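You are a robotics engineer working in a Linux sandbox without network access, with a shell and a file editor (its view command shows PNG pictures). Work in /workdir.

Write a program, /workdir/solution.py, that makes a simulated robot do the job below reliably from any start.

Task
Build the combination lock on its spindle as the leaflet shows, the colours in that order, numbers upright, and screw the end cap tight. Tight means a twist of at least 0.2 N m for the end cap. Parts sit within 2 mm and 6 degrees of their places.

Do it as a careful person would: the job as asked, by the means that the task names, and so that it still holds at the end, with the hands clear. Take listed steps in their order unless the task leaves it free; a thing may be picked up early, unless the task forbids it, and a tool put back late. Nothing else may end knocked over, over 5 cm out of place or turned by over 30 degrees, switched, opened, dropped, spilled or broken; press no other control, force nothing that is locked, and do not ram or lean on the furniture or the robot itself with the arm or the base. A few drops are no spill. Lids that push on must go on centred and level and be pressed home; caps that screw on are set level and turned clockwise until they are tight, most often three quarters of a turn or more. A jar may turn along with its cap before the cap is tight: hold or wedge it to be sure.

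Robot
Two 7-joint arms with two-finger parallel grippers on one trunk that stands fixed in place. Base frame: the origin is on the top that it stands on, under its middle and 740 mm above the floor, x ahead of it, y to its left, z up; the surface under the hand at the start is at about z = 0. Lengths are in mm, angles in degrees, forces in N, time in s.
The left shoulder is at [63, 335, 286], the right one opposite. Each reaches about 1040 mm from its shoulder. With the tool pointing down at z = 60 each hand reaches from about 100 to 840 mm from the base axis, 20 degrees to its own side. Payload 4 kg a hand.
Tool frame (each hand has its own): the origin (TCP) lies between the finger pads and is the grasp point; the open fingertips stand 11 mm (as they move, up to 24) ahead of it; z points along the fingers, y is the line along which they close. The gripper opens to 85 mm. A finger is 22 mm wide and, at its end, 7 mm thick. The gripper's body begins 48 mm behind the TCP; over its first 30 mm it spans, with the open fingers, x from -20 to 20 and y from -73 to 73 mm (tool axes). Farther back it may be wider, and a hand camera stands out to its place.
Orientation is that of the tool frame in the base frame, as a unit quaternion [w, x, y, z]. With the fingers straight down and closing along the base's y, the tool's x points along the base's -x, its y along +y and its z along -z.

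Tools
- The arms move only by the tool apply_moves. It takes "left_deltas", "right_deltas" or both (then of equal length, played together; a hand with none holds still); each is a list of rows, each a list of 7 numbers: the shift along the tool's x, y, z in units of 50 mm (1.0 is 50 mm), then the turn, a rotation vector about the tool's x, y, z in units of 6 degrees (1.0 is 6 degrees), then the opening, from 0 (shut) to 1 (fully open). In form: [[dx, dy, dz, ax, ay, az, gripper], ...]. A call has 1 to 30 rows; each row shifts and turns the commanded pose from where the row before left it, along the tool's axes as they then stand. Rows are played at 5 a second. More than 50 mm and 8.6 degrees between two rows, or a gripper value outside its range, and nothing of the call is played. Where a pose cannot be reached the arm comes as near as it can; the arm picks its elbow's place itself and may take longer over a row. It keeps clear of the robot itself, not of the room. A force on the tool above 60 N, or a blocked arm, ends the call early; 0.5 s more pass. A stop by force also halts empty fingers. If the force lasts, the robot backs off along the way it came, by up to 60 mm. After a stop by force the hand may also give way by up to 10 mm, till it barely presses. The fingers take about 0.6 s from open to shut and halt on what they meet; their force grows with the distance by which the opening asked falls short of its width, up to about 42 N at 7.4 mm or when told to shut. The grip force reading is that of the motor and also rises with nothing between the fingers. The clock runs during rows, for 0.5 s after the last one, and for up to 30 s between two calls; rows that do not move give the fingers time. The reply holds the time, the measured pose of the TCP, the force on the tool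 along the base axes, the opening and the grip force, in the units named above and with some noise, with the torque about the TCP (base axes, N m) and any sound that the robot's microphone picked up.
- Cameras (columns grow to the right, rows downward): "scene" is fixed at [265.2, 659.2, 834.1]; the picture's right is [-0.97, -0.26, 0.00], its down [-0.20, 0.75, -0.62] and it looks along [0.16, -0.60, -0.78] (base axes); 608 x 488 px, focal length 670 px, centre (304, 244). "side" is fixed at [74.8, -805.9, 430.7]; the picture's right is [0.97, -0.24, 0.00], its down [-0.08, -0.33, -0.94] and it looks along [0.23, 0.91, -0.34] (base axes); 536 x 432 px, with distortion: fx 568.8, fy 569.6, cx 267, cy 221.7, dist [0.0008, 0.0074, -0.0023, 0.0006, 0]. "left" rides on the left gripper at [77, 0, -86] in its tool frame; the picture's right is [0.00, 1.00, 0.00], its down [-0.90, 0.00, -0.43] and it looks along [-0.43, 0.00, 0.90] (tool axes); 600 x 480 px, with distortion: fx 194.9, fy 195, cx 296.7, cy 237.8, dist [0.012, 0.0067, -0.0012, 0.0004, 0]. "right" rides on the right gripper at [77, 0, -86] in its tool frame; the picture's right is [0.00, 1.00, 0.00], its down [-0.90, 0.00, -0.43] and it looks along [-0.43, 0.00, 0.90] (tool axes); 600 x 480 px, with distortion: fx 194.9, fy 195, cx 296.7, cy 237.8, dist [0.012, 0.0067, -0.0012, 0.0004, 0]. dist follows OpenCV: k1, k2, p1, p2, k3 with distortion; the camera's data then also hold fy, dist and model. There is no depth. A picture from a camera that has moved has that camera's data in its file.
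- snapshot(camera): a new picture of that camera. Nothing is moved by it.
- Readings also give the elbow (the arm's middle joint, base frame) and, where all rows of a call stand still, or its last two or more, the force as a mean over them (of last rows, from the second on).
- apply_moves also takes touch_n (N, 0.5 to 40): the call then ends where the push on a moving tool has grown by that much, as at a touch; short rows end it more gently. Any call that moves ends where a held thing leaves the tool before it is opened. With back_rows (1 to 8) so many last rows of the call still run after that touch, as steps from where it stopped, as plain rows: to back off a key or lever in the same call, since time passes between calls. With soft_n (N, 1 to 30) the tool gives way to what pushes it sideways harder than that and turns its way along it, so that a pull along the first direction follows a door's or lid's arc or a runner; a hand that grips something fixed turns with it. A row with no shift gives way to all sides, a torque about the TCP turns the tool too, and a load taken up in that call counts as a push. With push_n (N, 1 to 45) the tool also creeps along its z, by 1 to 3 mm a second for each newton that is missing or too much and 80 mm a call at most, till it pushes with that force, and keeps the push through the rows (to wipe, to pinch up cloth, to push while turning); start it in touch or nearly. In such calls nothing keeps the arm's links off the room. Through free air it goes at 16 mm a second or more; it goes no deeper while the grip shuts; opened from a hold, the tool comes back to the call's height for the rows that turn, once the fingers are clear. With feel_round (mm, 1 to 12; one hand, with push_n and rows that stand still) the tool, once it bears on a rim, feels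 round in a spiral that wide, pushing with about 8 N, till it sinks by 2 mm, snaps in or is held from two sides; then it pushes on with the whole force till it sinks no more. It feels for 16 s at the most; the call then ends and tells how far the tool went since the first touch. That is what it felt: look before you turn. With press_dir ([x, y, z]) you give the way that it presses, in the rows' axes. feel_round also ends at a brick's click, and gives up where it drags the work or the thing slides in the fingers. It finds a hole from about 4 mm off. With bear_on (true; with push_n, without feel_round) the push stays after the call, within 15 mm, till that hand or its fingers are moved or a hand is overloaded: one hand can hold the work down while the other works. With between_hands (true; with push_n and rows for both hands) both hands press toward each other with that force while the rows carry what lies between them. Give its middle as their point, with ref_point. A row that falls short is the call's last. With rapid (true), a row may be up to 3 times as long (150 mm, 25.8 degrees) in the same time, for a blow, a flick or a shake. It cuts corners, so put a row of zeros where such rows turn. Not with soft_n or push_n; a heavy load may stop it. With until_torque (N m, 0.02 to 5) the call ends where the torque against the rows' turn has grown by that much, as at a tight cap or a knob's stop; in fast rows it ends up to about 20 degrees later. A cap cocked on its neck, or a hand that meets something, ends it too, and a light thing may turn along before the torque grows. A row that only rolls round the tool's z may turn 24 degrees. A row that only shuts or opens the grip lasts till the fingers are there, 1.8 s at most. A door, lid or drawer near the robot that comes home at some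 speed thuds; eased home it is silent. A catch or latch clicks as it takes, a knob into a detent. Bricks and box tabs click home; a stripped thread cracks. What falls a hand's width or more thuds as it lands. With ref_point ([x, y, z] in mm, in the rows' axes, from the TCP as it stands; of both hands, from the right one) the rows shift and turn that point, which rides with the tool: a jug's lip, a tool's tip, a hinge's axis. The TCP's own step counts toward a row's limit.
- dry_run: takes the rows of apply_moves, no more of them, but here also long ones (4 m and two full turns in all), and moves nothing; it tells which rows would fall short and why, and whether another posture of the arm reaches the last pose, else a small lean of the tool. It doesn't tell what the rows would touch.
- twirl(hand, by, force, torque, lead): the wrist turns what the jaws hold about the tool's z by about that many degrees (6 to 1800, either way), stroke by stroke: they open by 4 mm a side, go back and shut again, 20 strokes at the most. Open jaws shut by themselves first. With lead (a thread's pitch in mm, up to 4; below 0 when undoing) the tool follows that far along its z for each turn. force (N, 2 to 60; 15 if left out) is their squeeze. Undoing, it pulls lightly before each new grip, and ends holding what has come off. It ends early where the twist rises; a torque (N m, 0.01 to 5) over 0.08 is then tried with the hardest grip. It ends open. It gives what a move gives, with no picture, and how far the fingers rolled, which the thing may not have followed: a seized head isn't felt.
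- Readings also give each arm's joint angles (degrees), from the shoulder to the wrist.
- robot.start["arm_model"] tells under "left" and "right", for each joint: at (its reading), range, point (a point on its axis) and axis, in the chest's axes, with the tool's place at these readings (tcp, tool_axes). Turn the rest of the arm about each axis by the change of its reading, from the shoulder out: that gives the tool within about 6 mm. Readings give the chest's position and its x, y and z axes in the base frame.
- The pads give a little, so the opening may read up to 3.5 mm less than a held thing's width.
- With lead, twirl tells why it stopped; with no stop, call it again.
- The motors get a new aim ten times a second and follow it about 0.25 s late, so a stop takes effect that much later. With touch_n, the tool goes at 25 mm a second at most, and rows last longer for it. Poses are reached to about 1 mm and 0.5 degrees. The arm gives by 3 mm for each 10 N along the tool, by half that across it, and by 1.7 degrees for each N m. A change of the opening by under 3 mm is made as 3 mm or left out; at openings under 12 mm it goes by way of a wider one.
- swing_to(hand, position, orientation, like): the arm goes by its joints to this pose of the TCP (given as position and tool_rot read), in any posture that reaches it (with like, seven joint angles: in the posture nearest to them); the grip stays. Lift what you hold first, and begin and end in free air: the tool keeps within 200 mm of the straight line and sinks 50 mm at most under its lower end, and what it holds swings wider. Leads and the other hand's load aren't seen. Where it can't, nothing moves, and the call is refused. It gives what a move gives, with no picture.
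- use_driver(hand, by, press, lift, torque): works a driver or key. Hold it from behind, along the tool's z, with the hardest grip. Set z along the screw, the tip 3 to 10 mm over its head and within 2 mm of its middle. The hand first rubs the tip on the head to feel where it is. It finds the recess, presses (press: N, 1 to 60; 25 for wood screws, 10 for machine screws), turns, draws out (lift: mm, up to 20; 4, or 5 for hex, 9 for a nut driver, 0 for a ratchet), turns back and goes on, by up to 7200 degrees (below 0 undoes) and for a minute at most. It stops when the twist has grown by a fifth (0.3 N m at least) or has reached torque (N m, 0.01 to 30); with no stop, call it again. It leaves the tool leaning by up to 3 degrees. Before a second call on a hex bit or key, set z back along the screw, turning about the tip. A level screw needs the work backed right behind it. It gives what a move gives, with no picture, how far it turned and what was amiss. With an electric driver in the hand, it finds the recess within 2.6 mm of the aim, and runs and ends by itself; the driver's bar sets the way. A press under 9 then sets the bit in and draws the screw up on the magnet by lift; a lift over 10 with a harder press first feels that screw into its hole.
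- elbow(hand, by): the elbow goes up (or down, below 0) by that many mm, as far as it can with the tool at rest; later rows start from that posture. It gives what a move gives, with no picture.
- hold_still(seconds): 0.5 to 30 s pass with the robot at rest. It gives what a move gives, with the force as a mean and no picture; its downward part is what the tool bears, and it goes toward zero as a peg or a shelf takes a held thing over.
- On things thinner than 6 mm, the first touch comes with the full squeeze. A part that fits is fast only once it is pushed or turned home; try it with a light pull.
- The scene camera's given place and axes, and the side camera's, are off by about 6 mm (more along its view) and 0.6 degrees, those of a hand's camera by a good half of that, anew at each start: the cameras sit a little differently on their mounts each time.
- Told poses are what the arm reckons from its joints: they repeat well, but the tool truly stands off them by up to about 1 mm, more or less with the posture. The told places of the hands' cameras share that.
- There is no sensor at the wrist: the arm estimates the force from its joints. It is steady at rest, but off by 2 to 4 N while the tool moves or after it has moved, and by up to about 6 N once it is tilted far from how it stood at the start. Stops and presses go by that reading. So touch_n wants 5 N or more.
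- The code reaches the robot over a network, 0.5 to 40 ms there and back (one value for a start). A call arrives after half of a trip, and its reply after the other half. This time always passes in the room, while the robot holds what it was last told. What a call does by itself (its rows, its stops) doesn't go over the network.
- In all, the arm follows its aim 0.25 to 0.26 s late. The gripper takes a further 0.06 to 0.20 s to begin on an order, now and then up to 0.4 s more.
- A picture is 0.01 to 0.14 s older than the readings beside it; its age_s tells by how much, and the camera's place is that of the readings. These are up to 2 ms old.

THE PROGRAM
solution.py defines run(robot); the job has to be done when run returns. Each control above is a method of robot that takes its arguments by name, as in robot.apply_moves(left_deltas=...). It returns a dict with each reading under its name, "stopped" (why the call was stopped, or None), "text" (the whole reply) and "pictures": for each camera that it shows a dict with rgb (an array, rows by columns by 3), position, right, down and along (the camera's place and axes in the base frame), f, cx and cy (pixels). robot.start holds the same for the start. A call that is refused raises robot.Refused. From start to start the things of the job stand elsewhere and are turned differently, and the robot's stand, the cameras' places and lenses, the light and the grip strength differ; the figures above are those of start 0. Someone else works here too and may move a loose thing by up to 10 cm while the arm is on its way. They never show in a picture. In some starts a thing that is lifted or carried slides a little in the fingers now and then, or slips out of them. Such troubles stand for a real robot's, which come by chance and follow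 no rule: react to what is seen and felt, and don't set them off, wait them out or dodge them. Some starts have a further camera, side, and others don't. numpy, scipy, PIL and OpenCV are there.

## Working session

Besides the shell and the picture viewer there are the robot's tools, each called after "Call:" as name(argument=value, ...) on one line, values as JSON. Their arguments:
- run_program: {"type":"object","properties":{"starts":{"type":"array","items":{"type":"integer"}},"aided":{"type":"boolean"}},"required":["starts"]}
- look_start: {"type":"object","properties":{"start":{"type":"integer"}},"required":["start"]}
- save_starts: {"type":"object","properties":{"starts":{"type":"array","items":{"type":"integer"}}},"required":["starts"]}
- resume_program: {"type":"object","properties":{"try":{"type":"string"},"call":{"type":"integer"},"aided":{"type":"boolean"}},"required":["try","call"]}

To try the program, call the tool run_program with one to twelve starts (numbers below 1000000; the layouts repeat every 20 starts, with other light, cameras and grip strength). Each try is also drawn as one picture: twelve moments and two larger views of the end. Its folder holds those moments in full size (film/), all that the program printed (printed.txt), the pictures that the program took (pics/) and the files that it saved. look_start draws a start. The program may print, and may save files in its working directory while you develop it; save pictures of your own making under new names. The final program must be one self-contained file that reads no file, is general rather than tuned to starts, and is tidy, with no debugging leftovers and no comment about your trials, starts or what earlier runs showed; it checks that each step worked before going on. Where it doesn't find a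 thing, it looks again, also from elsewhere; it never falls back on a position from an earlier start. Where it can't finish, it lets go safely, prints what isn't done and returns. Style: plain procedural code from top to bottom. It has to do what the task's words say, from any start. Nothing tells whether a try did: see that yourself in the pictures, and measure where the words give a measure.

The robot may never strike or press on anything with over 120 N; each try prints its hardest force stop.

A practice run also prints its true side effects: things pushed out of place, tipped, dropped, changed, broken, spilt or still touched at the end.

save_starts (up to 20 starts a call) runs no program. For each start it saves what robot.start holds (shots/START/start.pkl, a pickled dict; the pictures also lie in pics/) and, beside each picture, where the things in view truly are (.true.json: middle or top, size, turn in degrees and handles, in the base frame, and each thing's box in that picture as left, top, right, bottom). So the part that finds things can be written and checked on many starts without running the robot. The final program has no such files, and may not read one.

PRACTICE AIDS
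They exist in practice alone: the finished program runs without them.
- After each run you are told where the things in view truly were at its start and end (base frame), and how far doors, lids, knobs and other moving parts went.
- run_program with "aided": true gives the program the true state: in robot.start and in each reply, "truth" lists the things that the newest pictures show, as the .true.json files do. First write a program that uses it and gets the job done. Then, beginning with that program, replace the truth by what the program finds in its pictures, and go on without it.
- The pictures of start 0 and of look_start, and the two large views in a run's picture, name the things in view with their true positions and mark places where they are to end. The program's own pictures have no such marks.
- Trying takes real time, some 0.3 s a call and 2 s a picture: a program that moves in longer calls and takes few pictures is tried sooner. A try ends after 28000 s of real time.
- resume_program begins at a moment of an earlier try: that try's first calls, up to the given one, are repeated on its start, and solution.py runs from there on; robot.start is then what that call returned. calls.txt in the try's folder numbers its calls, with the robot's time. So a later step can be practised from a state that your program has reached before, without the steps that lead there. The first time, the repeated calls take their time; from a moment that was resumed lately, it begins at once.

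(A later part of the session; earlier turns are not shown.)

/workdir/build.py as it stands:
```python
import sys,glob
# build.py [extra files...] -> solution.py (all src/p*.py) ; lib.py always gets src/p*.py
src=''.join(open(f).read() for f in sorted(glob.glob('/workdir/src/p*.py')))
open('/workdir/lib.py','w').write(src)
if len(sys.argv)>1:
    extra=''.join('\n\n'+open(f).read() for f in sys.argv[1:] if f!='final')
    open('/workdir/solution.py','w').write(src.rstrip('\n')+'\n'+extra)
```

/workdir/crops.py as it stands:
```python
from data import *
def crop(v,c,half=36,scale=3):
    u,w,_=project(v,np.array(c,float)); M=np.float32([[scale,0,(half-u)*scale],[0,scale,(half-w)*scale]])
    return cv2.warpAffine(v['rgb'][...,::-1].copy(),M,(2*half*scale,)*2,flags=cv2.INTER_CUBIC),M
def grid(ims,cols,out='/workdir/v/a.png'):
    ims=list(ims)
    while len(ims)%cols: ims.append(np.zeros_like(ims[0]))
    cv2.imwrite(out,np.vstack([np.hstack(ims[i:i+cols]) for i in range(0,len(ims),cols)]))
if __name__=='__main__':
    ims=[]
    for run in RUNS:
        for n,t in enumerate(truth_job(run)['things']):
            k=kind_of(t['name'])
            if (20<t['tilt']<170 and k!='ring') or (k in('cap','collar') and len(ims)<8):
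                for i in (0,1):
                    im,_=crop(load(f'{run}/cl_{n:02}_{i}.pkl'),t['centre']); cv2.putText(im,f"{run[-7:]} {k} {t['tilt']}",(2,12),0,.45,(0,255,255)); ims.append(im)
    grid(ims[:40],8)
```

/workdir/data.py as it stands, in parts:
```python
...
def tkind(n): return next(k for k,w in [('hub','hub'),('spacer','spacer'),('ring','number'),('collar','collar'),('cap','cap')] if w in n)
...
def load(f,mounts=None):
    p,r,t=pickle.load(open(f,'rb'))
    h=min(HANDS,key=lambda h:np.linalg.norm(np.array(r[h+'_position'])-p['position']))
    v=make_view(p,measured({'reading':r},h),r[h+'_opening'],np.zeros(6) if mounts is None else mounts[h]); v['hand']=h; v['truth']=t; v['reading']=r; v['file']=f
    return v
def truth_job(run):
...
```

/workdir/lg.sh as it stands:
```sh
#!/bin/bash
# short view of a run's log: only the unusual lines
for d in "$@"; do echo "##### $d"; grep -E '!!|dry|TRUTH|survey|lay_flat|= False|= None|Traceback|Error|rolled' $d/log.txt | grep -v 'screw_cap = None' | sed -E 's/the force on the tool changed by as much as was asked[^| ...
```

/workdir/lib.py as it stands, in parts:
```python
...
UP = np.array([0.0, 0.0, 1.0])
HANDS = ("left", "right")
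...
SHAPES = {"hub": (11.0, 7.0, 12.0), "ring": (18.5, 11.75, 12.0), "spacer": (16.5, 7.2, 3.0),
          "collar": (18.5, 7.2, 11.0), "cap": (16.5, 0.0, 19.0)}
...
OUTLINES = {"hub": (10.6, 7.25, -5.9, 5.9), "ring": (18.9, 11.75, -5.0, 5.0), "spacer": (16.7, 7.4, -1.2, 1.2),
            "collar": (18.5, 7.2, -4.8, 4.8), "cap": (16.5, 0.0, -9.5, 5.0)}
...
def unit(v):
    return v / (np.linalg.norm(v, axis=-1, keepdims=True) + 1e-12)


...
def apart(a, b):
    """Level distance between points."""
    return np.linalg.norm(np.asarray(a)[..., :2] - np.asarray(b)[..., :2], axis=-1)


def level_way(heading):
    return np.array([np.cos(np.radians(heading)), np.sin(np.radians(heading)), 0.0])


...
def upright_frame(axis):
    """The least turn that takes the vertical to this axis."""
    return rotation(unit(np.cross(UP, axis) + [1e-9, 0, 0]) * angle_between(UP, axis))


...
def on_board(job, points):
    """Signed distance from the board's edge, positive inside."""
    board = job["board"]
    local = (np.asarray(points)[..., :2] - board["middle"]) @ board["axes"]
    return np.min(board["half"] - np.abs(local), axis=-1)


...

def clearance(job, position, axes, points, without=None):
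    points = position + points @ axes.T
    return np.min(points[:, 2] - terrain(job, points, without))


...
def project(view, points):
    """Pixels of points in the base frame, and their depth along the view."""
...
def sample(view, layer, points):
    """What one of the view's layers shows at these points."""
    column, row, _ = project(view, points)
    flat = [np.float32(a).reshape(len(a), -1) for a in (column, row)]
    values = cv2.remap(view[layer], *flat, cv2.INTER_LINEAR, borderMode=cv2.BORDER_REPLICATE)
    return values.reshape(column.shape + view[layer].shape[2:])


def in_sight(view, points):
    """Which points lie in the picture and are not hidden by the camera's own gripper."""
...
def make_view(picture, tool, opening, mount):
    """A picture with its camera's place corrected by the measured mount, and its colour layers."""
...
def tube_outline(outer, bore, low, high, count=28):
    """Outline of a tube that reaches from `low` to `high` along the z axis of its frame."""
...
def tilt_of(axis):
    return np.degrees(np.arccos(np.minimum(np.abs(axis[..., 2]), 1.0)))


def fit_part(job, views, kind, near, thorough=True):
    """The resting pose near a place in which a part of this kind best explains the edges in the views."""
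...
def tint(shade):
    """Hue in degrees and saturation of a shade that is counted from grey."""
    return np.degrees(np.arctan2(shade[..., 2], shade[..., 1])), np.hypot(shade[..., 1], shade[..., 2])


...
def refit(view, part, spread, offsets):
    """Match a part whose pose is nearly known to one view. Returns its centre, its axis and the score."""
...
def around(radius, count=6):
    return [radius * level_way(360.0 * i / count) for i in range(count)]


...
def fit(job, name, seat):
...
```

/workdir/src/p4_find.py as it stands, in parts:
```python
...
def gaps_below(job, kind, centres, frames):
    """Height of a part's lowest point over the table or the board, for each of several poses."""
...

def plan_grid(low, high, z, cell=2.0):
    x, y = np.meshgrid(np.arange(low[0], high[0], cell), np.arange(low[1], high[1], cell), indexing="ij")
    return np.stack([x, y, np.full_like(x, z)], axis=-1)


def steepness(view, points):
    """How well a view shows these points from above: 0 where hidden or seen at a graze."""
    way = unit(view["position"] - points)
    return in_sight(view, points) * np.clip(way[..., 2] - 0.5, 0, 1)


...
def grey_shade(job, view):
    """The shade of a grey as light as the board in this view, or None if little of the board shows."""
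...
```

```bash
cd /workdir; ./lg.sh runs/012_start{1,2,8,9}
```

```text
##### runs/012_start1
   0.0 survey (call 0)
 115.5   !! call 85 right: the held thing left the tool; the commanded pose is now the meas | [179.3  77.1  68.5] F [0.6, 1.7, -0.7] open 0.0 
 118.0 < take = None
 297.9   !! call 241 right: touch | [238.4  16.  156.3] F [0.7, -0.2, 0.1] open 22.1 
 318.5 dry: right hand would fall short: row 6 (row 6: joint 4, 7 at its end (1 is at the shoulder); short by 7.0 mm and 0.0 degrees; another posture of the arm reaches t
 318.5 go  right [ 181.22 -233.6    63.55] h-80/l20 = False
 335.1 dry: right hand would fall short: row 2, 4 (row 2: joint 4 at its end (1 is at the shoulder); short by 6.0 mm and 4.0 degrees; another posture of the arm reaches t
 336.4 go  right [ 181.22 -233.6    63.55] h-80/l20 = False
 336.4 dry: right hand would fall short: row 2, 4 (row 2: joint 4 at its end (1 is at the shoulder); short by 5.0 mm and 4.0 degrees; another posture of the arm reaches t
 337.6 go  right [ 192.02 -244.02   63.55] h-100/l20 = False
 362.1 > lay_flat  right <yellow [ 156.5 -270.9   14.4] tilt 33 s 0.80> [ 7.37  0.   21.01] -72.87
 362.1   dry: right hand would fall short: row 8, 9 (row 8: joint 1 at its end (1 is at the shoulder); short by 28.0 mm and 4.0 degrees; another posture of the arm reache
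 363.6   go  right [335.11 -90.87  62.36] h40/l-32 = False
 363.6   dry: right hand would fall short: row 7, 8, 9 (row 7: joint 1 at its end (1 is at the shoulder); short by 7.0 mm and 1.0 degrees; another posture of the arm reac
 364.5   go  right [323.11 -78.87  62.36] h40/l-32 = False
 364.5   dry: right hand would fall short: row 8, 9 (row 8: joint 1 at its end (1 is at the shoulder); short by 15.0 mm and 2.0 degrees; another posture of the arm reache
 365.4   go  right [ 347.11 -102.87   62.36] h40/l-32 = False
 365.4   dry: right hand would fall short: row 8, 9 (row 8: joint 1 at its end (1 is at the shoulder); short by 17.0 mm and 2.0 degrees; another posture of the arm reache
 366.3   go  right [ 335.11 -102.87   62.36] h40/l-32 = False
 369.7   !! call 299 right: touch | [ 163.9 -269.2   35.7] F [1.5, 0.5, 1.2] open 37.6 
 372.1 < lay_flat = None
 382.3 !! call 303 swing_to right:  | [ 429.8 -560.   350.3] F [0.4, -0.7, 1.2] open 50.4 
 407.7 > lay_flat  left <yellow [ 156.4 -269.4   13.5] tilt 30 s 0.50> [-6.04 -0.   18.44] 62.01
 414.5   !! call 332 left: touch | [304.5 -53.3  35. ] F [0.1, 0.9, 2.4] open 37.2 
 416.8 < lay_flat = None
 440.5 TRUTH new yellow number ring [298.0, -58.0, 15.0] tilt 0
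 712.8   !! call 592 right: touch | [237.8  16.5 156.4] F [0.8, -1.4, 0.7] open 22.1 
 714.0   !! call 593 right: touch | [237.8  16.6 156.4] F [1.9, 0.2, -1.0] open 22.1 
 720.4   !! call 597 right: touch | [238.2  15.8 119.5] F [1.6, 0.7, 2.1] open 22.1 
 849.3   !! call 714 right: the held thing left the tool; the commanded pose is now the meas | [224.1 351.  170.4] F [0.2, 1.8, 0.4] open 0.0 
 850.5   go  right [249.89   0.49 180.79] h130/l33 = False
 850.5 < take_aim = None
 850.5 survey (call 715)
 856.8 TRUTH new code hub [240.0, 369.0, 6.0] tilt 0
 933.4   go  right [242.65 362.66  58.59] h120/l33 = False
 933.4 < take = None
 936.2 go  right [291.97 337.23  40.42] h120/l50 = False
 946.8   go  right [242.61 362.63  58.59] h120/l33 = False
 946.8 < take = None
 949.5 go  right [291.93 337.19  40.42] h120/l50 = False
 960.2   go  right [242.49 362.56  59.14] h120/l33 = False
 960.2 < take = None
 971.6   go  right [242.65 362.46  58.58] h120/l33 = False
 971.6 < take = None
 983.2   go  right [242.59 362.49  58.66] h120/l33 = False
 983.2 < take = None
 986.1 go  right [291.91 337.06  40.42] h120/l50 = False
 997.0   go  right [242.57 362.73  58.68] h120/l33 = False
 997.0 < take = None
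 999.8 go  right [291.9  337.3   40.44] h120/l50 = False
1029.4   !! call 883 right: touch | [238.4  14.6 135.9] F [-0.5, 0.2, 2.5] open 22.1 
1124.4   !! call 968 right: the held thing left the tool; the commanded pose is now the meas | [363.6 -43.1 182.7] F [-0.6, 1.0, -0.8] open 0.0 
1124.4   go  right [265.57  14.37 179.78] h170/l33 = False
1124.4 < take_aim = None
1124.4 survey (call 968)
1127.3 TRUTH new reset collar [384.0, -24.0, 15.0] tilt 0
1205.4   !! call 1039 right: touch | [240.   18.6 155. ] F [-0.1, 2.6, 0.6] open 37.2 
1230.8   !! call 1066 right: touch | [232.2  17.7 164.9] F [-0.1, 1.1, -1.4] open 32.8 
1231.9   !! call 1067 right: touch | [232.2  17.8 164.9] F [-0.1, 1.3, -1.5] open 32.8 
1257.3   !! call 1068 twirl right: the grip shut on nothing | [232.3  19.1 161.9] F [0.4, 1.7, 0.9] open 0.0 
1257.3   {'stopped': 'the grip shut on nothing', 'time_s': 1257.3, 'heard': 'thud', 'fingers rolled': 310.0, 'strokes': 2}[-0.08, 0.11, 0.04]
##### runs/012_start2
   0.0 survey (call 0)
   8.9 !! call 2 swing_to left:  | [429.6 559.8 349.5] F [0.1, 0.5, -0.2] open 85.2 
 113.3   !! call 79 left: touch | [278.7 -81.   73.2] F [0.8, 1.0, 2.2] open 22.1 
 206.2 dry: left hand would fall short: row 1 (row 1: joint 6 at its end (1 is at the shoulder); short by 20.0 mm and 1.0 degrees; another posture of the arm reaches the 
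 206.2 go  left [430. 560. 350.] h0/l0 = False
 214.2 !! call 165 swing_to left:  | [429.4 560.6 349.8] F [0.0, 0.1, -0.9] open 46.0 
 293.6   !! call 235 right: touch | [288.7 -84.9  86.9] F [-1.2, -1.7, 0.6] open 37.2 
 380.6 dry: left hand would fall short: row 1 (row 1: joint 6 at its end (1 is at the shoulder); short by 27.0 mm and 0.0 degrees; another posture of the arm reaches the 
 380.6 go  left [430. 560. 350.] h0/l0 = False
 388.4 !! call 319 swing_to left:  | [429.4 559.6 349.6] F [0.5, -1.0, 0.1] open 34.8 
 458.1   !! call 381 right: touch | [287.8 -82.  146.3] F [-2.8, 0.4, -0.3] open 33.1 
 459.2   !! call 382 right: touch | [287.9 -82.  145.9] F [-1.6, 1.3, -2.0] open 33.1 
 462.5   !! call 386 right: touch | [289.4 -82.9 147.8] F [-2.8, 0.7, -1.5] open 33.1 
 463.5   !! call 387 right: touch | [289.5 -82.8 147.6] F [-2.4, 0.5, -1.7] open 33.1 
 467.1   !! call 391 right: touch | [289.2 -82.  146.8] F [-3.0, 0.3, -0.7] open 33.1 
 468.1   !! call 392 right: touch | [289.2 -82.1 146.8] F [-2.7, 0.8, -0.3] open 33.1 
 471.6   !! call 396 right: touch | [287.7 -81.7 145.2] F [-2.1, -0.2, -0.6] open 33.1 
 472.7   !! call 397 right: touch | [287.8 -81.8 145. ] F [-0.7, 0.2, -1.7] open 33.1 
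 515.0 > lay_flat  left <hub [203.3 -63.5  12.1] tilt 42 s 0.55> [-2.22  0.   21.37] 33.56
 524.3 < lay_flat = None
 528.3 TRUTH new code hub [250.0, -3.0, 15.0] tilt 0
 639.6 > lay_flat  left <hub [484.1 159.1  11.3] tilt 88 s 0.50> [ 4.62 -0.   19.93] 67.59
 653.1 < lay_flat = None
 673.0 TRUTH new code hub [349.0, -12.0, 15.0] tilt 180
 689.7 > lay_flat  right <hub [350.4 -14.3  19.1] tilt 90 s 0.31> [ 9.43 -0.   17.52] 57.62
 705.0 < lay_flat = None
 725.5 TRUTH new code hub [347.0, 61.0, 20.0] tilt 90
 742.4 < take = None
 747.7 examine  left <hub [347.9  58.4  17.9] tilt 88 s 0.25> ([348.89  57.55  37.8 ], h-41/l-32) = False
 747.7 survey (call 655)
 829.5 examine  right <hub [ 256.3 -334.7   20.6] tilt 86 s 0.34> ([ 259.32 -322.44   39.71], h76/l-40) = False
 829.5 survey (call 713)
 900.6 examine  left <hub [397.5  90.7  14.6] tilt 0 s 0.32> ([398.94  95.96  38.93], h-105/l33) = False
 900.6 survey (call 759)
 966.5 examine  right <hub [ 286.  -126.    17.6] tilt 85 s 0.36> ([ 298.59 -126.45  165.61], h-2/l-40) = False
 966.5 survey (call 802)
 995.8 survey (call 836)
1049.8 survey (call 867)
1140.7 examine  left <hub [347.4  58.6  20.2] tilt 89 s 0.42> ([351.35  56.17  39.32], h-32/l-40) = False
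1140.7 survey (call 910)
1223.4 examine  left <hub [ 256.7 -332.1   14.8] tilt 0 s 0.33> ([ 258.14 -326.84   39.12], h-105/l33) = False
1223.4 survey (call 966)
1297.6 examine  right <hub [ 284.1 -127.4   20.6] tilt 86 s 0.36> ([ 296.69 -128.72  165.61], h-6/l-40) = False
1297.6 survey (call 1014)
##### runs/012_start8
   0.0 survey (call 0)
   8.2 !! call 2 swing_to right:  | [ 430.6 -560.   349.6] F [0.6, 1.6, 0.2] open 85.2 
  84.5 dry: left hand would fall short: row 2, 3 (row 2: the arm would meet the robot's body; short by 24.0 mm and 14.0 degrees; another posture of the arm reaches the la
  84.5 go  left [  33.04 -197.33   35.28] h20/l50 = False
 120.2 > lay_flat  left <hub [  90.6 -203.5    9.4] tilt 89 s 0.30> [-0.78  0.   20.82] 74.86
 132.9   !! call 88 left: touch | [ 284.9 -202.7   39.6] F [-1.5, -0.4, 1.2] open 22.0 
 135.2 < lay_flat = None
 157.1 TRUTH new code hub [276.0, -213.0, 20.0] tilt 90
 169.9 < take = None
 202.7 > lay_flat  left <hub [209.  -48.8  17.4] tilt 17 s 0.35> [ 5.44  0.   18.42] 9.12
 208.1   !! call 151 left: touch | [220.8   2.   38. ] F [-1.1, 1.1, 2.0] open 22.0 
 210.3 < lay_flat = None
 233.0 TRUTH new code hub [211.0, 4.0, 15.0] tilt 0
 247.3 < take = None
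 263.6 < take = None
 280.3 < take = None
 297.5 < take = None
 313.5 < take = None
 328.6 < take = None
 345.1 < take = None
 362.0 < take = None
 378.7 < take = None
##### runs/012_start9
   0.0 survey (call 0)
 104.0 TRUTH new code hub [211.0, 103.0, 15.0] tilt 0
 107.9 TRUTH new code hub [265.0, 104.0, 15.0] tilt 0
 107.9 examine  right <hub [179.8  99.3  15.4] tilt 0 s 0.63> ([185.03 100.76  39.64], h-165/l33) = False
 107.9 survey (call 71)
 273.3   !! call 196 left: touch | [231.9  16.5  83.5] F [-0.9, 1.6, -1.5] open 37.2 
 274.3   !! call 197 left: touch | [231.9  16.6  83.7] F [-1.1, 1.3, -1.2] open 37.2 
 318.7   !! call 234 left: touch | [231.3  15.1  80.7] F [-0.7, 2.8, 0.4] open 33.3 
 385.9 dry: right hand would fall short: row 3 (row 3: joint 4, 7 at its end (1 is at the shoulder); short by 5.0 mm and 4.0 degrees; another posture of the arm reaches t
 385.9 go  right [ 196.24 -225.01   64.81] h160/l20 = False
 400.8 dry: right hand would fall short: row 1 (row 1: joint 4 at its end (1 is at the shoulder); short by 17.0 mm and 7.0 degrees; no clear posture reaches the last pose
 401.6 go  right [ 199.86 -239.58   64.81] h140/l20 = False
 401.6 dry: right hand would fall short: row 2 (row 2: joint 4 at its end (1 is at the shoulder); short by 3.0 mm and 4.0 degrees; another posture of the arm reaches the 
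 402.5 go  right [ 180.89 -206.71   64.81] h-80/l20 = False
 402.5 dry: right hand would fall short: row 2 (row 2: joint 4 at its end (1 is at the shoulder); short by 3.0 mm and 4.0 degrees; another posture of the arm reaches the 
 403.4 go  right [ 167.17 -200.62   64.81] h-60/l20 = False
 418.7 > lay_flat  right <yellow [ 157.9 -242.8   14.9] tilt 32 s 0.72> [ 7.02 -0.   20.59] -72.32
 424.5   !! call 323 right: touch | [ 347.4 -107.5   46.4] F [0.6, 0.1, 3.4] open 37.2 
 426.8 < lay_flat = None
 435.0 TRUTH new yellow number ring [353.0, -105.0, 15.0] tilt 0
 436.5 examine  right <yellow [ 343.1 -109.9   15. ] tilt 0 s 0.72> ([ 340.7  -105.76   38.28], h-60/l33) = False
 436.5 survey (call 337)
 477.2 survey (call 376)
 601.2   !! call 439 right: touch | [238.   20.   99.9] F [0.8, 0.1, 1.8] open 37.2 
 701.8   !! call 525 right: touch | [239.5  15.4 156.8] F [-0.5, -0.6, 2.4] open 21.9 
1006.7 > lay_flat  left <collar [422.3   2.6  14.5] tilt 29 s 0.61> [-5.58  0.   18.22] -20.77
1017.0 < lay_flat = None
1021.6 TRUTH new reset collar [331.0, 13.0, 15.0] tilt 0
1069.7   > lay_flat  left <cap [428.8 217.6  16.7] tilt 24 s 0.63> [-4.    0.   17.07] -23.61
1081.3   < lay_flat = None
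1085.5   TRUTH new end cap [379.0, 85.0, 19.0] tilt 0
1101.3   !! call 903 left: touch | [235.2  18.9 161.6] F [-1.2, 2.4, -1.0] open 33.3 
1102.4   !! call 904 left: touch | [235.2  18.9 161.6] F [-1.4, 2.1, -1.4] open 33.3 
1167.0   !! call 905 twirl left:  | [234.9  19.9 156.4] F [-1.2, 1.4, -1.9] open 49.2 
1167.0   {'stopped': None, 'time_s': 1167.0, 'fingers rolled': 930.0, 'strokes': 6}[-0.12, -0.3, 0.04]
1193.4   !! call 906 twirl left: the twist at the wrist rose to the torque asked for | [236.4  19.1 155.4] F [-0.5, 2.0, -1.0] open 50.1 
1193.4   {'stopped': 'the twist at the wrist rose to the torque asked for', 'time_s': 1193.4, 'fingers rolled': 143.0, 'strokes': 3}[-0.36, -0.19, -0.04]
1202.7 !! call 910 swing_to left:  | [429.7 560.4 349.7] F [-0.4, 2.4, -2.1] open 45.9 
```

```bash
cd /workdir && cat > vw.py <<'E'
from crops import *
import sys,re,time
def lv(run,n):
    d=pickle.load(open(f'/workdir/runs/{run}/v{int(n):03}.pkl','rb')); v=make_view(*d['shot'],d['mount']); v['grey']=d['grey']; v['truth']=d['shot'][0].get('truth'); v['job']={'board':d['board'],'tip':d['tip'],'parts':[]}; v['hand']=d['hand']; v['n']=int(n)
    return v
def overlay(v,p,half=36,scale=3,outl=None):
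    im,A=crop(v,p['centre'],half,scale)
    pts,_,sh=(outl or tube_outline(*OUTLINES[p["kind"]]))(p['centre'][None],upright_frame(p['axis'])[None],v['position'])
    u,w,_=project(v,pts[sh])
    for a,b in zip(u,w): cv2.circle(im,(int(round(a*scale+A[0,2])),int(round(b*scale+A[1,2]))),0,(0,255,0),-1)
    return im
def lab(im,t): cv2.putText(im,t,(2,12),0,.42,(0,255,255)); return im
def vec(s): return np.array(s.split(),float)
def examines(run):
    L=open(f'/workdir/runs/{run}/log.txt').read().split('\n')
    for i,l in enumerate(L):
        m=re.search(r'identify  \(view(\d+), view(\d+)\) \[(.*?)\] \((\w+)\) True',l)
        if m: yield int(m[1]),int(m[2]),vec(m[3]),m[4],l
def nearest_truth(v,c,kind):
    ts=[t for t in v['truth'] or [] if tkind(t['name'])==kind and apart(t['centre'],c)<18]
    return min(ts,key=lambda t:apart(t['centre'],c)) if ts else None
E
cat > an15.py <<'E'
from vw import *
ims=[]
for run in ['012_start8','012_start2']:
    for a,b,c,k,l in examines(run):
        if k!='hub': continue
        vs=[lv(run,a),lv(run,b)]; t=nearest_truth(vs[1],c,k)
        if t is None: continue
        p=fit_part(vs[0]['job'],vs,k,c); tt=min(t['tilt'],180-t['tilt'])
        if abs(tilt_of(p['axis'])-tt)>8 or p['score']<.4 or tt>8:
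            ims+=[lab(crop(vs[0],t['centre'],24,4)[0],f"{run[-1]} v{a} true {tt}"),lab(overlay(vs[0],p,24,4),f"fit {tilt_of(p['axis']):.0f} s {p['score']:.2f}"),crop(vs[1],t['centre'],24,4)[0],overlay(vs[1],p,24,4)]
grid(ims[:56],8)
E
python3 an15.py; grep -A8 '202.7 > lay' runs/012_start8/log.txt | cut -c1-200; sed -n '/233.0/,/263.6/p' runs/012_start8/log.txt | cut -c1-200
```

```text
 202.7 > lay_flat  left <hub [209.  -48.8  17.4] tilt 17 s 0.35> [ 5.44  0.   18.42] 9.12
 208.1   !! call 151 apply_moves left: stopped in row 9 (left hand): the force on the tool changed by as much as was asked; the comman | [220.8   2.   38. ] F [-1.1, 1.1, 2.0] open 22.0 
 210.3 < lay_flat = None
 210.3 plan_grasp  <hub [ 282.1 -104.3   14.7] tilt 0 s 0.60> (left, right) = <plan right [ 285.9 -108.2  166.2] h135/l33 direct True ll 33 s -14>
 233.0 TRUTH new code hub [211.0, 4.0, 15.0] tilt 0
 235.9 identify  (view17, view18) [ 282.08 -104.31   14.66] (hub) True = (<hub [ 281.6 -104.6   15.6] tilt 0 s 0.60>)
 235.9 examine  right <hub [ 281.6 -104.6   15.6] tilt 0 s 0.60> ([ 285.94 -108.17  166.16], h135/l33) = True
 235.9 plan_grasp  <hub [ 281.6 -104.6   15.6] tilt 0 s 0.60> (right) = <plan right [ 286.3 -107.3  163.2] h150/l33 direct True ll 33 s -14>
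 235.9 > take  <hub [ 281.6 -104.6   15.6] tilt 0 s 0.60> <plan right [ 286.3 -107.3  163.2] h150/l33 direct True ll 33 s -14>
 233.0 TRUTH new code hub [211.0, 4.0, 15.0] tilt 0
 235.9 identify  (view17, view18) [ 282.08 -104.31   14.66] (hub) True = (<hub [ 281.6 -104.6   15.6] tilt 0 s 0.60>)
 235.9 examine  right <hub [ 281.6 -104.6   15.6] tilt 0 s 0.60> ([ 285.94 -108.17  166.16], h135/l33) = True
 235.9 plan_grasp  <hub [ 281.6 -104.6   15.6] tilt 0 s 0.60> (right) = <plan right [ 286.3 -107.3  163.2] h150/l33 direct True ll 33 s -14>
 235.9 > take  <hub [ 281.6 -104.6   15.6] tilt 0 s 0.60> <plan right [ 286.3 -107.3  163.2] h150/l33 direct True ll 33 s -14>
 239.9   refit view19 <hub [ 281.6 -104.6   15.6] tilt 0 s 0.60> (3, 3, 0.30, 1, 1, 1) .. = ([ 280.39 -104.1    15.63], [-0.  0.  1.], 0.80)
 247.3 < take = None
 247.3 plan_grasp  <hub [ 281.6 -104.6   15.6] tilt 0 s 0.60> (left, right) = <plan right [ 286.3 -107.3  163.2] h150/l33 direct True ll 33 s -14>
 253.3 identify  (view20, view21) [ 281.59 -104.6    15.63] (hub) True = (<hub [ 281.7 -104.3   15. ] tilt 0 s 0.62>)
 253.3 examine  right <hub [ 281.7 -104.3   15. ] tilt 0 s 0.62> ([ 286.31 -107.33  163.16], h150/l33) = True
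 253.3 plan_grasp  <hub [ 281.7 -104.3   15. ] tilt 0 s 0.62> (right) = <plan right [ 285.5 -108.2  166.2] h135/l33 direct True ll 33 s -14>
 253.3 > take  <hub [ 281.7 -104.3   15. ] tilt 0 s 0.62> <plan right [ 285.5 -108.2  166.2] h135/l33 direct True ll 33 s -14>
 256.6   refit view22 <hub [ 281.7 -104.3   15. ] tilt 0 s 0.62> (3, 3, 0.30, 1, 1, 1) .. = ([ 280.27 -103.54   15.04], [-0. -0.  1.], 0.80)
 263.6 < take = None
```

View /workdir/v/a.png

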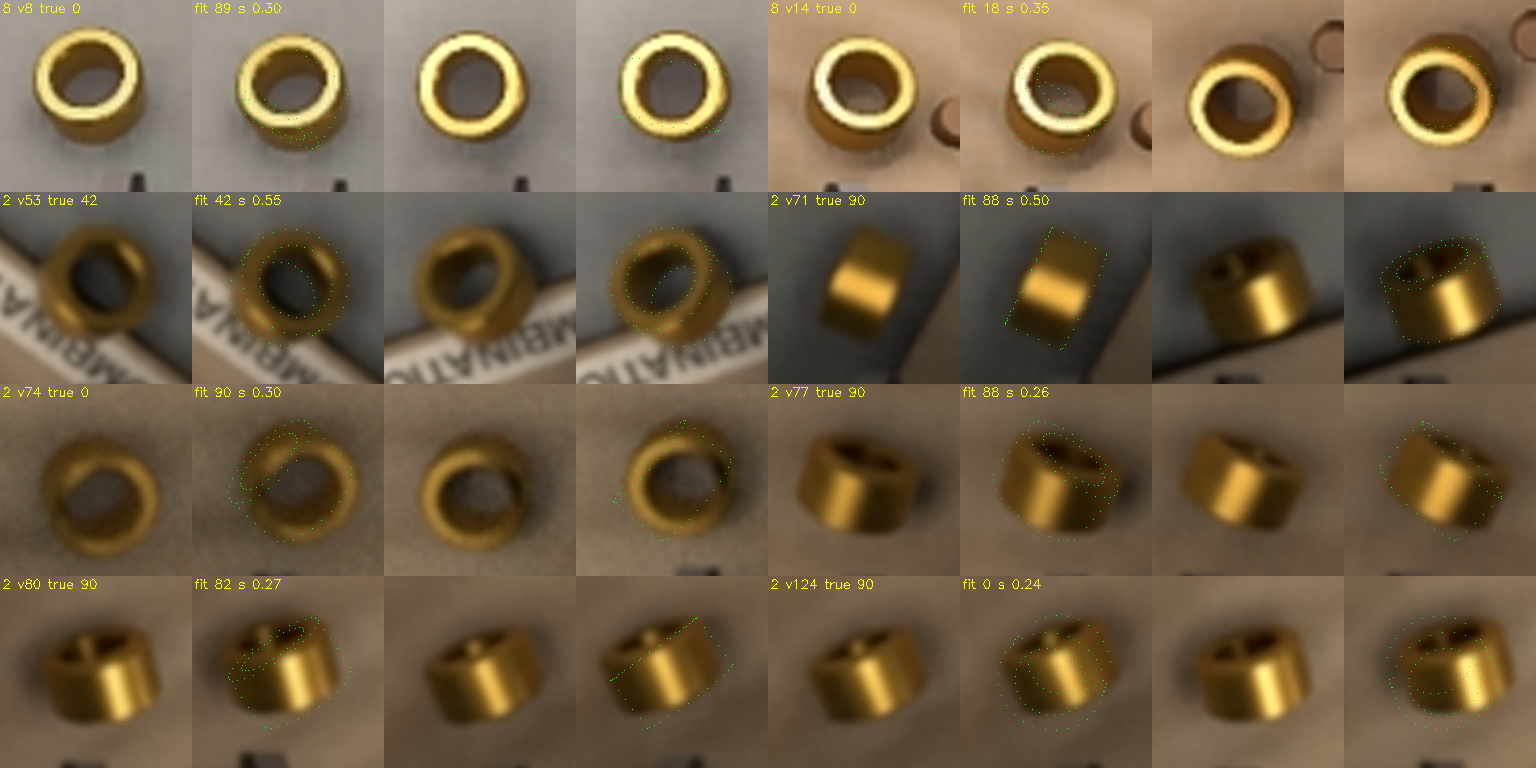

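```bash
cd /workdir && grep -h mounts runs/012_start*/log.txt | cut -c1-150 | awk '!s[$3 $4]++'; cat > an16.py <<'E'
from vw import *
ims=[]
for run in ['012_start8','012_start2','012_start1','012_start9']:
    E={h:[] for h in HANDS}
    for a,b,c,k,l in examines(run):
        vs=[lv(run,a),lv(run,b)]; t=nearest_truth(vs[1],c,k)
        if t is None: continue
        tt=min(t['tilt'],180-t['tilt']); tc=np.array(t['centre'],float)
        if k=='hub' and (tt>8 or len(ims)<200):
            for v in vs:
                w=dict(v); sat=tint(v['shades']-v['grey'])[1]; w['rgb']=np.uint8(np.clip(np.dstack([sat*255]*3),0,255)); ims.append(np.hstack([crop(v,tc,24,2)[0],crop(w,tc,24,2)[0]]))
        if tt<3:
            r=[refit(v,{'kind':k,'centre':tc,'axis':UP},(5,5,.01,.1,.1,.1),[np.zeros(3)]+around(2)+around(4,12)) for v in vs]
            if min(x[2] for x in r)>.4: E[vs[0]['hand']].append([*(r[0][0]-r[1][0])[:2],apart(r[0][0],r[1][0]),*((r[0][0]+r[1][0])/2-tc)[:2]])
    for h in HANDS:
        e=np.array(E[h])
        if len(e): print(run,h,len(e),'disagree',np.sort(e[:,2]).round(1),'bias',e[:,3:].mean(0),e[:,3:].std(0))
grid(ims[:96],8)
E
python3 an16.py
```

```text
  44.0   mounts ([-1.51 -0.06  2.36 -0.07 -0.    0.15], [ 0.99 -0.93 -1.46 -0.06 -0.01 -0.1 ]) (0.92, 0.92) tip [234.7  20.  138.7]
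  41.1   mounts ([-0.97  0.21  1.16  0.    0.02 -0.02], [ 1.02 -4.76  1.32  0.02  0.04 -0.11]) (0.88, 0.90) tip [285.  -80.8 137.7]
  39.6   mounts ([ 2.72 -2.54 -7.32 -0.06 -0.03  0.11], [ 0.34  0.32 -3.05  0.04 -0.01 -0.23]) (0.91, 0.93) tip [ 236.6 -132.1  139.2]
  42.6   mounts ([-0.36 -1.69 -1.64  0.01  0.01 -0.08], [ 1.06  1.1  -4.83 -0.08  0.02  0.17]) (0.93, 0.91) tip [235.   19.3 138.7]
012_start8 left 2 disagree [0.6 0.7] bias [ 1.26 -0.53] [1.01 0.6 ]
012_start8 right 5 disagree [0.1 0.4 0.4 0.4 0.6] bias [0.81 0.64] [0.16 0.16]
012_start2 left 8 disagree [0.1 0.3 0.5 0.5 0.6 0.7 1.2 1.3] bias [-0.22 -0.69] [0.3  0.68]
012_start2 right 5 disagree [0.1 0.1 0.3 0.9 1.3] bias [ 2.31 -0.31] [0.41 0.59]
012_start1 left 8 disagree [0.2 0.3 0.3 0.4 0.4 0.4 0.5 0.5] bias [-0.73  1.01] [0.38 0.44]
012_start1 right 17 disagree [0.2 0.2 0.4 0.4 0.4 0.5 0.5 0.5 0.5 0.5 0.5 0.5 0.6 0.7 0.9 0.9 1. ] bias [-0.44 -1.41] [0.35 0.4 ]
012_start9 left 11 disagree [0.2 0.3 0.3 0.3 0.4 0.4 0.4 0.4 0.4 0.5 0.6] bias [-0.52 -1.07] [0.42 0.55]
012_start9 right 6 disagree [0.1 0.3 0.3 0.3 0.4 0.7] bias [-0.21 -1.27] [0.38 0.32]
```

View /workdir/v/a.png

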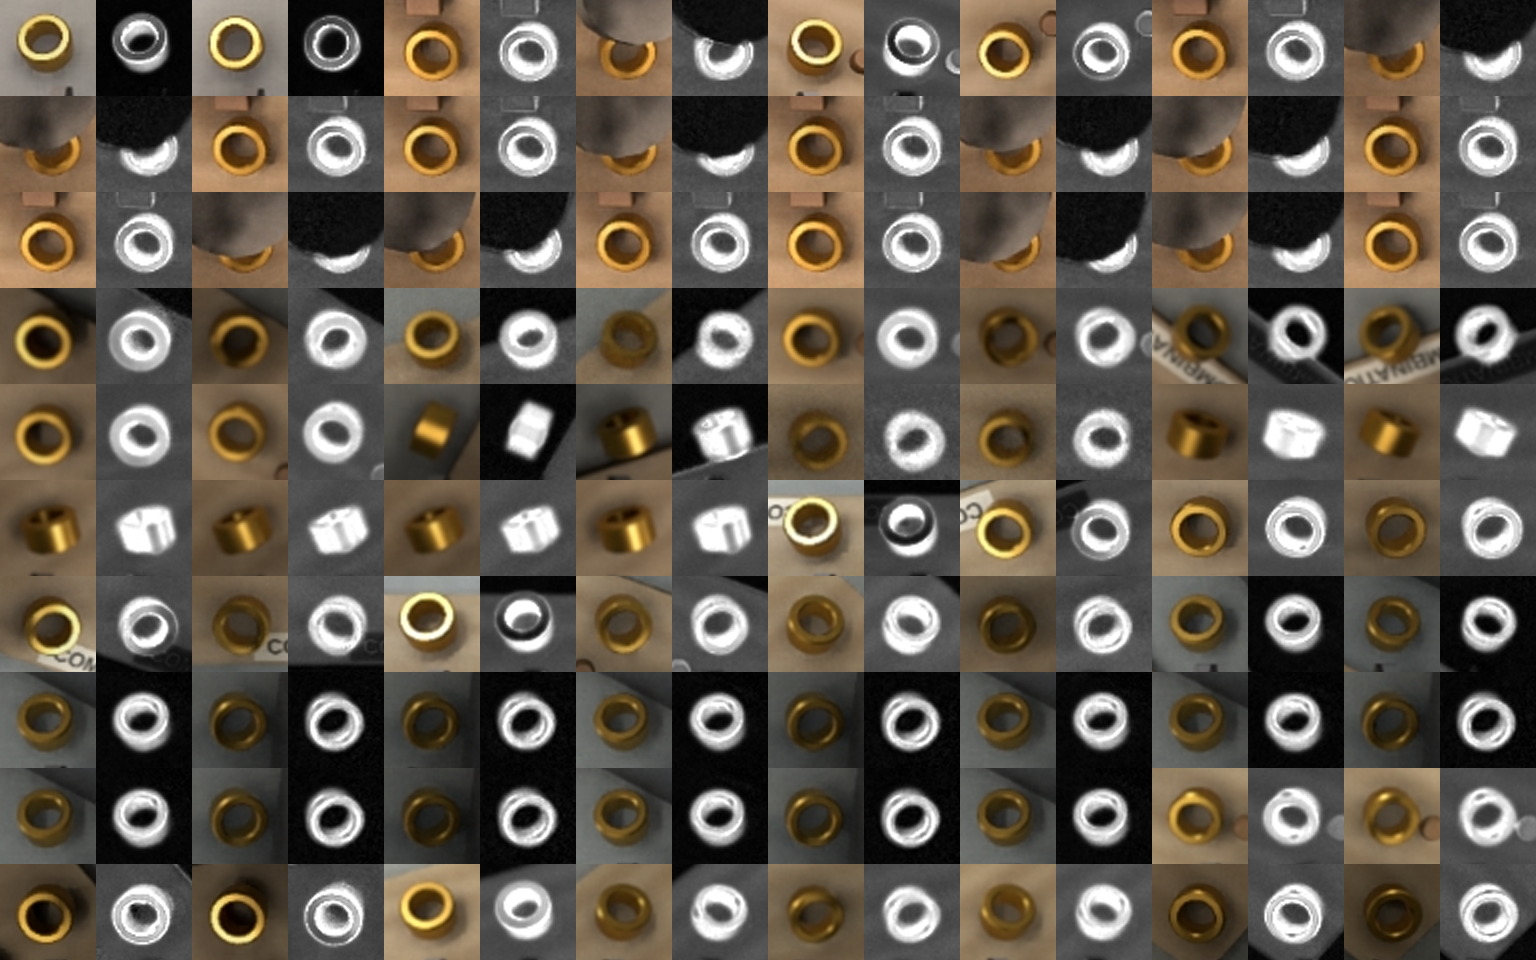

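```bash
cd /workdir && python3 - <<'E'
p='src/p4_find.py'; s=open(p).read()
a=s.index('def plan_grid(')
s=s[:a]+'''def silhouette(rays, eye, axis, kind):
    """How far each ray from the eye is blocked by a part that lies at the origin, from 0 to 1."""
    outer, bore, height = SHAPES[kind]
    slope = rays @ axis
    slope = np.where(np.abs(slope) < 1e-4, 1e-4, slope)
    ends = np.sort([(level * height - eye @ axis) / slope for level in (-0.48, 0.48)], axis=0)
    start, way = eye - (eye @ axis) * axis, rays - slope[..., None] * axis
    square, cross = np.sum(way * way, axis=-1) + 1e-9, way @ start
    first, last, nearest = (np.sqrt(np.abs(square * t * t + 2 * cross * t + start @ start))
                            for t in (*ends, np.clip(-cross / square, *ends)))
    return np.float32(np.clip(0.5 + np.minimum(outer - nearest, np.maximum(first, last) - bore), 0, 1))


def brass_at(view, points):
    """From 1 where a view shows brass to -1 where it does not; a glint tells nothing."""
    shade = sample(view, "shades", points) - view["grey"]
    brass = np.clip((shade[..., 2] - shade[..., 1] - 0.33) / 0.13, -1, 1)
    glint = sample(view, "rgb", points)[..., 1] > 235
    return np.float32(np.where(glint, np.maximum(brass, 0.2), brass) * in_sight(view, points))


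def fit_hub(job, views, near):
    """The resting pose near a place whose silhouette best covers the brass in the views.

    Brass glints too much for its edges to tell how a hub lies."""
    cell, side, play = 0.7, 24, 20
    across = np.arange(-side - play, side + play + 1) * cell
    patches = []
    for view in views:
        sight = upright_frame(unit(view["position"] - near))
        points = across[None, :, None] * sight[:, 0] + across[:, None, None] * sight[:, 1]
        rays = (points + near - view["position"])[play:-play, play:-play]
        patches.append((view["position"] - near, sight, rays, brass_at(view, near + points)))
    fits = [{"kind": "hub", "centre": near, "axis": UP, "score": 0.0, "merit": -np.inf}]
    if np.mean([np.sum(brass[play:-play, play:-play] > 0) for *_, brass in patches]) < 120:
        return fits[0]
    places = plan_grid(near - 9, near + 9.5, 0.0, 1.0).reshape(-1, 3)
    for tilt, step, span in ((0, 360, 360), (18, 45, 360), (32, 20, 360), (45, 15, 360), (58, 20, 360), (90, 10, 180)):
        for heading in range(0, span, step):
            axis = np.cos(np.radians(tilt)) * UP + np.sin(np.radians(tilt)) * level_way(heading)
            centres = places - UP * gaps_below(job, "hub", places, upright_frame(axis)[None])[:, None]
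            merit, dice = 0.0, 0.0
            for eye, sight, rays, brass in patches:
                mask = silhouette(rays, eye, axis, "hub")
                cover = cv2.dilate(cv2.matchTemplate(brass, mask, cv2.TM_CCORR), np.ones((2, 2)))
                shifts = np.clip(np.round((centres - near) @ sight[:, :2] / cell + 0.5).astype(int) + play, 0, 2 * play)
                covered = cover[shifts[:, 1], shifts[:, 0]]
                whole = np.sum(np.maximum(brass, 0) * (np.hypot(across, across[:, None]) < 22))
                merit, dice = merit + covered / 700, dice + 2 * covered / (whole + mask.sum())
            propped = (np.abs(on_board(job, centres) + 4) < 11) | (tilt in (0, 90))
            merit = merit / len(views) - 0.03 * (tilt > 0) - 0.08 * ~propped
            best = np.argmax(merit)
            fits.append({"kind": "hub", "centre": centres[best], "axis": axis, "merit": merit[best],
                         "score": dice[best] / len(views) - 0.2})
    return max(fits, key=lambda fit: fit["merit"])


'''+s[a:]
open(p,'w').write(s)
E
python3 build.py
cat > an17.py <<'E'
from vw import *
M=pickle.load(open('mounts.pkl','rb')); rng=np.random.default_rng(1)
def cases():
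    for run in sys.argv[1:]:
        if run=='old':
            for r in RUNS[1:]:
                if 'start5' in r: continue
                job=truth_job(r); sv=[load(f,M[r]) for f in sorted(glob.glob(f'{r}/sv_*.pkl'))]
                for v in sv: v['grey']=grey_shade(job,v)
                for n,t in enumerate(job['things']):
                    if 'hub' not in t['name']: continue
                    c=np.array(t['centre'],float); vs=[load(f'{r}/cl_{n:02}_{i}.pkl',M[r]) for i in (0,1)]
                    yield r[-7:]+'sv',job,[v for v in sv if steepness(v,c)>0],t
                    for v in vs: v['grey']=grey_shade(job,v)
                    if any(v['grey'] is None for v in vs) or not any(x['centre']==t['centre'] for x in vs[1]['truth']): continue
                    yield r[-7:],job,vs,t
        else:
            for a,b,c,k,l in examines(run):
                vs=[lv(run,a),lv(run,b)]; t=nearest_truth(vs[1],c,k)
                if k=='hub' and t: yield f'{run[-6:]} v{a}',vs[0]['job'],vs,t
ims=[]; E={}; t0=time.time()
for name,job,vs,t in cases():
    c=np.array(t['centre'],float); p=fit_hub(job,vs,np.r_[c[:2]+rng.normal(0,2.5,2),15]); tt=min(t['tilt'],180-t['tilt'])
    e=np.r_[p['centre']-c,tilt_of(p['axis'])-tt,p['score']]; E.setdefault(name[-2:]=='sv',[]).append(e)
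    if abs(e[3])>8 or np.abs(e[:3]).max()>3.2 or tt>8 or p['score']<.45:
        print(name,tt,e,p['axis']); ims+=[lab(overlay(v,p,24,4),name) for v in (vs*2)[:2]]
for k,e in E.items(): e=np.array(e); print(k,len(e),e.mean(0),e.std(0),e[:,4].min())
print(time.time()-t0); grid(ims[:64],8)
E
python3 an17.py old 012_start1 012_start2 012_start8 012_start9 | cut -c1-120
```

```text
_start8 0 [ 0.83 -3.26  9.    0.    0.  ] [0. 0. 1.]
_start8sv 0 [ 2.26 -0.88  0.    0.   -0.2 ] [0. 0. 1.]
_start8 0 [ 0.66  1.45  0.    0.   -0.22] [0. 0. 1.]
_start8sv 40 [ 1.91 -1.26  0.67  5.    0.46] [-0.71  0.    0.71]
_start8 40 [1.07 0.37 0.64 5.   0.56] [-0.68 -0.18  0.71]
_start8sv 0 [ 2.16  0.59  0.    0.   -0.15] [0. 0. 1.]
_start8sv 41 [ 2.1  -0.73  0.67  4.    0.45] [-0.71  0.    0.71]
_start8 41 [ 0.05 -0.64  0.67  4.    0.52] [-0.71  0.    0.71]
_start1sv 0 [-0.98  1.31  0.    0.   -0.22] [0. 0. 1.]
_start1sv 0 [-0.78  0.28  0.    0.    0.33] [0. 0. 1.]
_start1sv 0 [-1.29  0.88  0.    0.    0.29] [0. 0. 1.]
start11sv 0 [ 1.93  2.29  0.    0.   -0.78] [0. 0. 1.]
start11sv 90 [0.75 0.24 0.5  0.   0.15] [1. 0. 0.]
start11 90 [ -0.91  -2.27   2.08 -32.     0.4 ] [-0.8   0.29  0.53]
start11sv 0 [0.48 0.23 0.   0.   0.03] [0. 0. 1.]
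start17sv 0 [ 0.14  1.68  0.    0.   -0.27] [0. 0. 1.]
start17 0 [-0.46  0.23  0.    0.    0.32] [0. 0. 1.]
start17sv 47 [-2.12 -0.36  0.67 -2.    0.59] [0.71 0.   0.71]
start17 47 [ 0.06  1.26  0.67 -2.    0.56] [0.71 0.   0.71]
start17sv 0 [0.14 0.3  0.   0.   0.3 ] [0. 0. 1.]
start17 0 [-0.28 -0.11  0.    0.    0.42] [0. 0. 1.]
start18sv 0 [-1.06  3.48  0.    0.   -0.15] [0. 0. 1.]
start18sv 0 [-0.08  3.01  0.    0.    0.05] [0. 0. 1.]
start18 0 [0.21 0.7  0.   0.   0.1 ] [0. 0. 1.]
start18sv 0 [ 1.19  1.64  4.5  90.    0.36] [0.77 0.64 0.  ]
start18 0 [ 0.76  0.35  2.94 18.    0.45] [ 0.22 -0.22  0.95]
start18sv 0 [-0.36  3.37  0.    0.    0.53] [0. 0. 1.]
_start7sv 0 [-0.56 -1.17  0.    0.    0.34] [0. 0. 1.]
_start7sv 90 [ 0.28  0.36 -0.5   0.    0.43] [0.98 0.17 0.  ]
_start7 90 [ 0.52 -0.87 -0.5   0.    0.47] [1. 0. 0.]
_start7sv 0 [0.08 0.03 0.   0.   0.35] [0. 0. 1.]
_start7 0 [0.21 0.17 0.   0.   0.43] [0. 0. 1.]
_start8sv 0 [ 1.42 -3.34  0.    0.    0.47] [0. 0. 1.]
_start8sv 0 [ 2.81 -0.81  0.    0.   -0.34] [0. 0. 1.]
_start8 0 [ 0.83 -0.46  0.    0.    0.43] [0. 0. 1.]
_start8sv 40 [ 2.37 -0.5   0.67  5.    0.44] [-0.71  0.    0.71]
_start8 40 [ 0.87 -1.53  0.67  5.    0.52] [-0.71  0.    0.71]
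_start8sv 0 [ 1.9  -0.27  0.    0.   -0.21] [0. 0. 1.]
_start8 0 [ 2.13 -0.67  0.    0.    0.17] [0. 0. 1.]
_start8sv 41 [0.99 0.69 0.67 4.   0.45] [-0.71  0.    0.71]
_start8 41 [0.56 0.89 0.67 4.   0.54] [-0.71  0.    0.71]
_start9sv 0 [-0.8   0.62  0.    0.   -0.06] [0. 0. 1.]
start1 v8 0 [ 0.06 -1.6   0.    0.    0.4 ] [0. 0. 1.]
start1 v77 0 [-0.07  0.52  0.    0.    0.32] [0. 0. 1.]
start1 v86 0 [ 0.52 -1.31  0.    0.    0.29] [0. 0. 1.]
start1 v88 0 [-0.18 -0.73  0.    0.    0.28] [0. 0. 1.]
start1 v90 0 [-0.08 -0.57  0.    0.    0.29] [0. 0. 1.]
start1 v92 0 [-0.18 -0.93  0.    0.    0.3 ] [0. 0. 1.]
start1 v94 0 [ 0.56 -0.93  0.    0.    0.28] [0. 0. 1.]
start1 v96 0 [-0.41 -0.71  0.    0.    0.29] [0. 0. 1.]
start1 v98 0 [ 0.23 -0.6   0.    0.    0.28] [0. 0. 1.]
start2 v53 42 [ -0.89  -0.58  -1.35 -10.     0.42] [-0.53  0.    0.85]
start2 v71 90 [-0.59 -0.78 -0.5   0.    0.54] [0.98 0.17 0.  ]
start2 v77 90 [-0.23 -1.58 -0.5   0.    0.72] [-0.94  0.34  0.  ]
start2 v80 90 [-1.63 -0.66 -0.5   0.    0.71] [-0.94  0.34  0.  ]
start2 v124 90 [-1.43 -0.95 -0.5   0.    0.71] [-0.87  0.5   0.  ]
start8 v8 0 [ 3.34 -0.07  0.    0.    0.17] [0. 0. 1.]
start8 v11 0 [1.32 0.94 0.   0.   0.39] [0. 0. 1.]
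start8 v17 0 [0.58 0.26 0.   0.   0.23] [0. 0. 1.]
start8 v20 0 [1.25 0.38 0.   0.   0.22] [0. 0. 1.]
start8 v23 0 [1.4  0.59 0.   0.   0.07] [0. 0. 1.]
start8 v26 0 [0.67 1.07 0.   0.   0.23] [0. 0. 1.]
start8 v29 0 [0.91 0.48 0.   0.   0.18] [0. 0. 1.]
start8 v32 0 [ 1.17  1.14  0.    0.   -0.06] [0. 0. 1.]
start8 v35 0 [1.27 0.88 0.   0.   0.24] [0. 0. 1.]
start8 v38 0 [ 1.19  0.66  0.    0.   -0.02] [0. 0. 1.]
start8 v41 0 [1.34 0.68 0.   0.   0.21] [0. 0. 1.]
True 40 [0.26 0.25 0.2  2.58 0.3 ] [ 1.21  1.47  0.73 14.08  0.35] -0.7766491174697876
False 78 [ 0.24 -0.46  0.17 -0.14  0.47] [0.94 0.96 1.11 4.44 0.22] -0.21932260692119598
54.474510192871094
```

```bash
cd /workdir && cat > an18.py <<'E'
exec(open('an17.py').read().split('ims=[]')[0])
ims=[]; seen=set()
for name,job,vs,t in cases():
    c=np.array(t['centre'],float); p=fit_hub(job,vs,np.r_[c[:2],15]); tt=min(t['tilt'],180-t['tilt'])
    if (p['score']<.35 or abs(tilt_of(p['axis'])-tt)>12) and (name[:7],*c) not in seen:
        seen.add((name[:7],*c))
        for v in vs[:2]:
            s=upright_frame(unit(v['position']-c)); a=np.arange(-24,24,.5); pts=c+a[None,:,None]*s[:,0]+a[:,None,None]*s[:,1]
            sh=sample(v,'shades',pts)-v['grey']
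            ims.append(lab(np.hstack([sample(v,'rgb',pts)[...,::-1],np.uint8(np.dstack([brass_at(v,pts)*127+128]*3)),np.uint8(np.dstack([np.clip((sh[...,2]-sh[...,1])*255+40,0,255)]*3))]).copy(),name))
grid(ims[:48],4)
E
python3 an18.py old 012_start1 012_start2 012_start8
```

```text
(no output)
```

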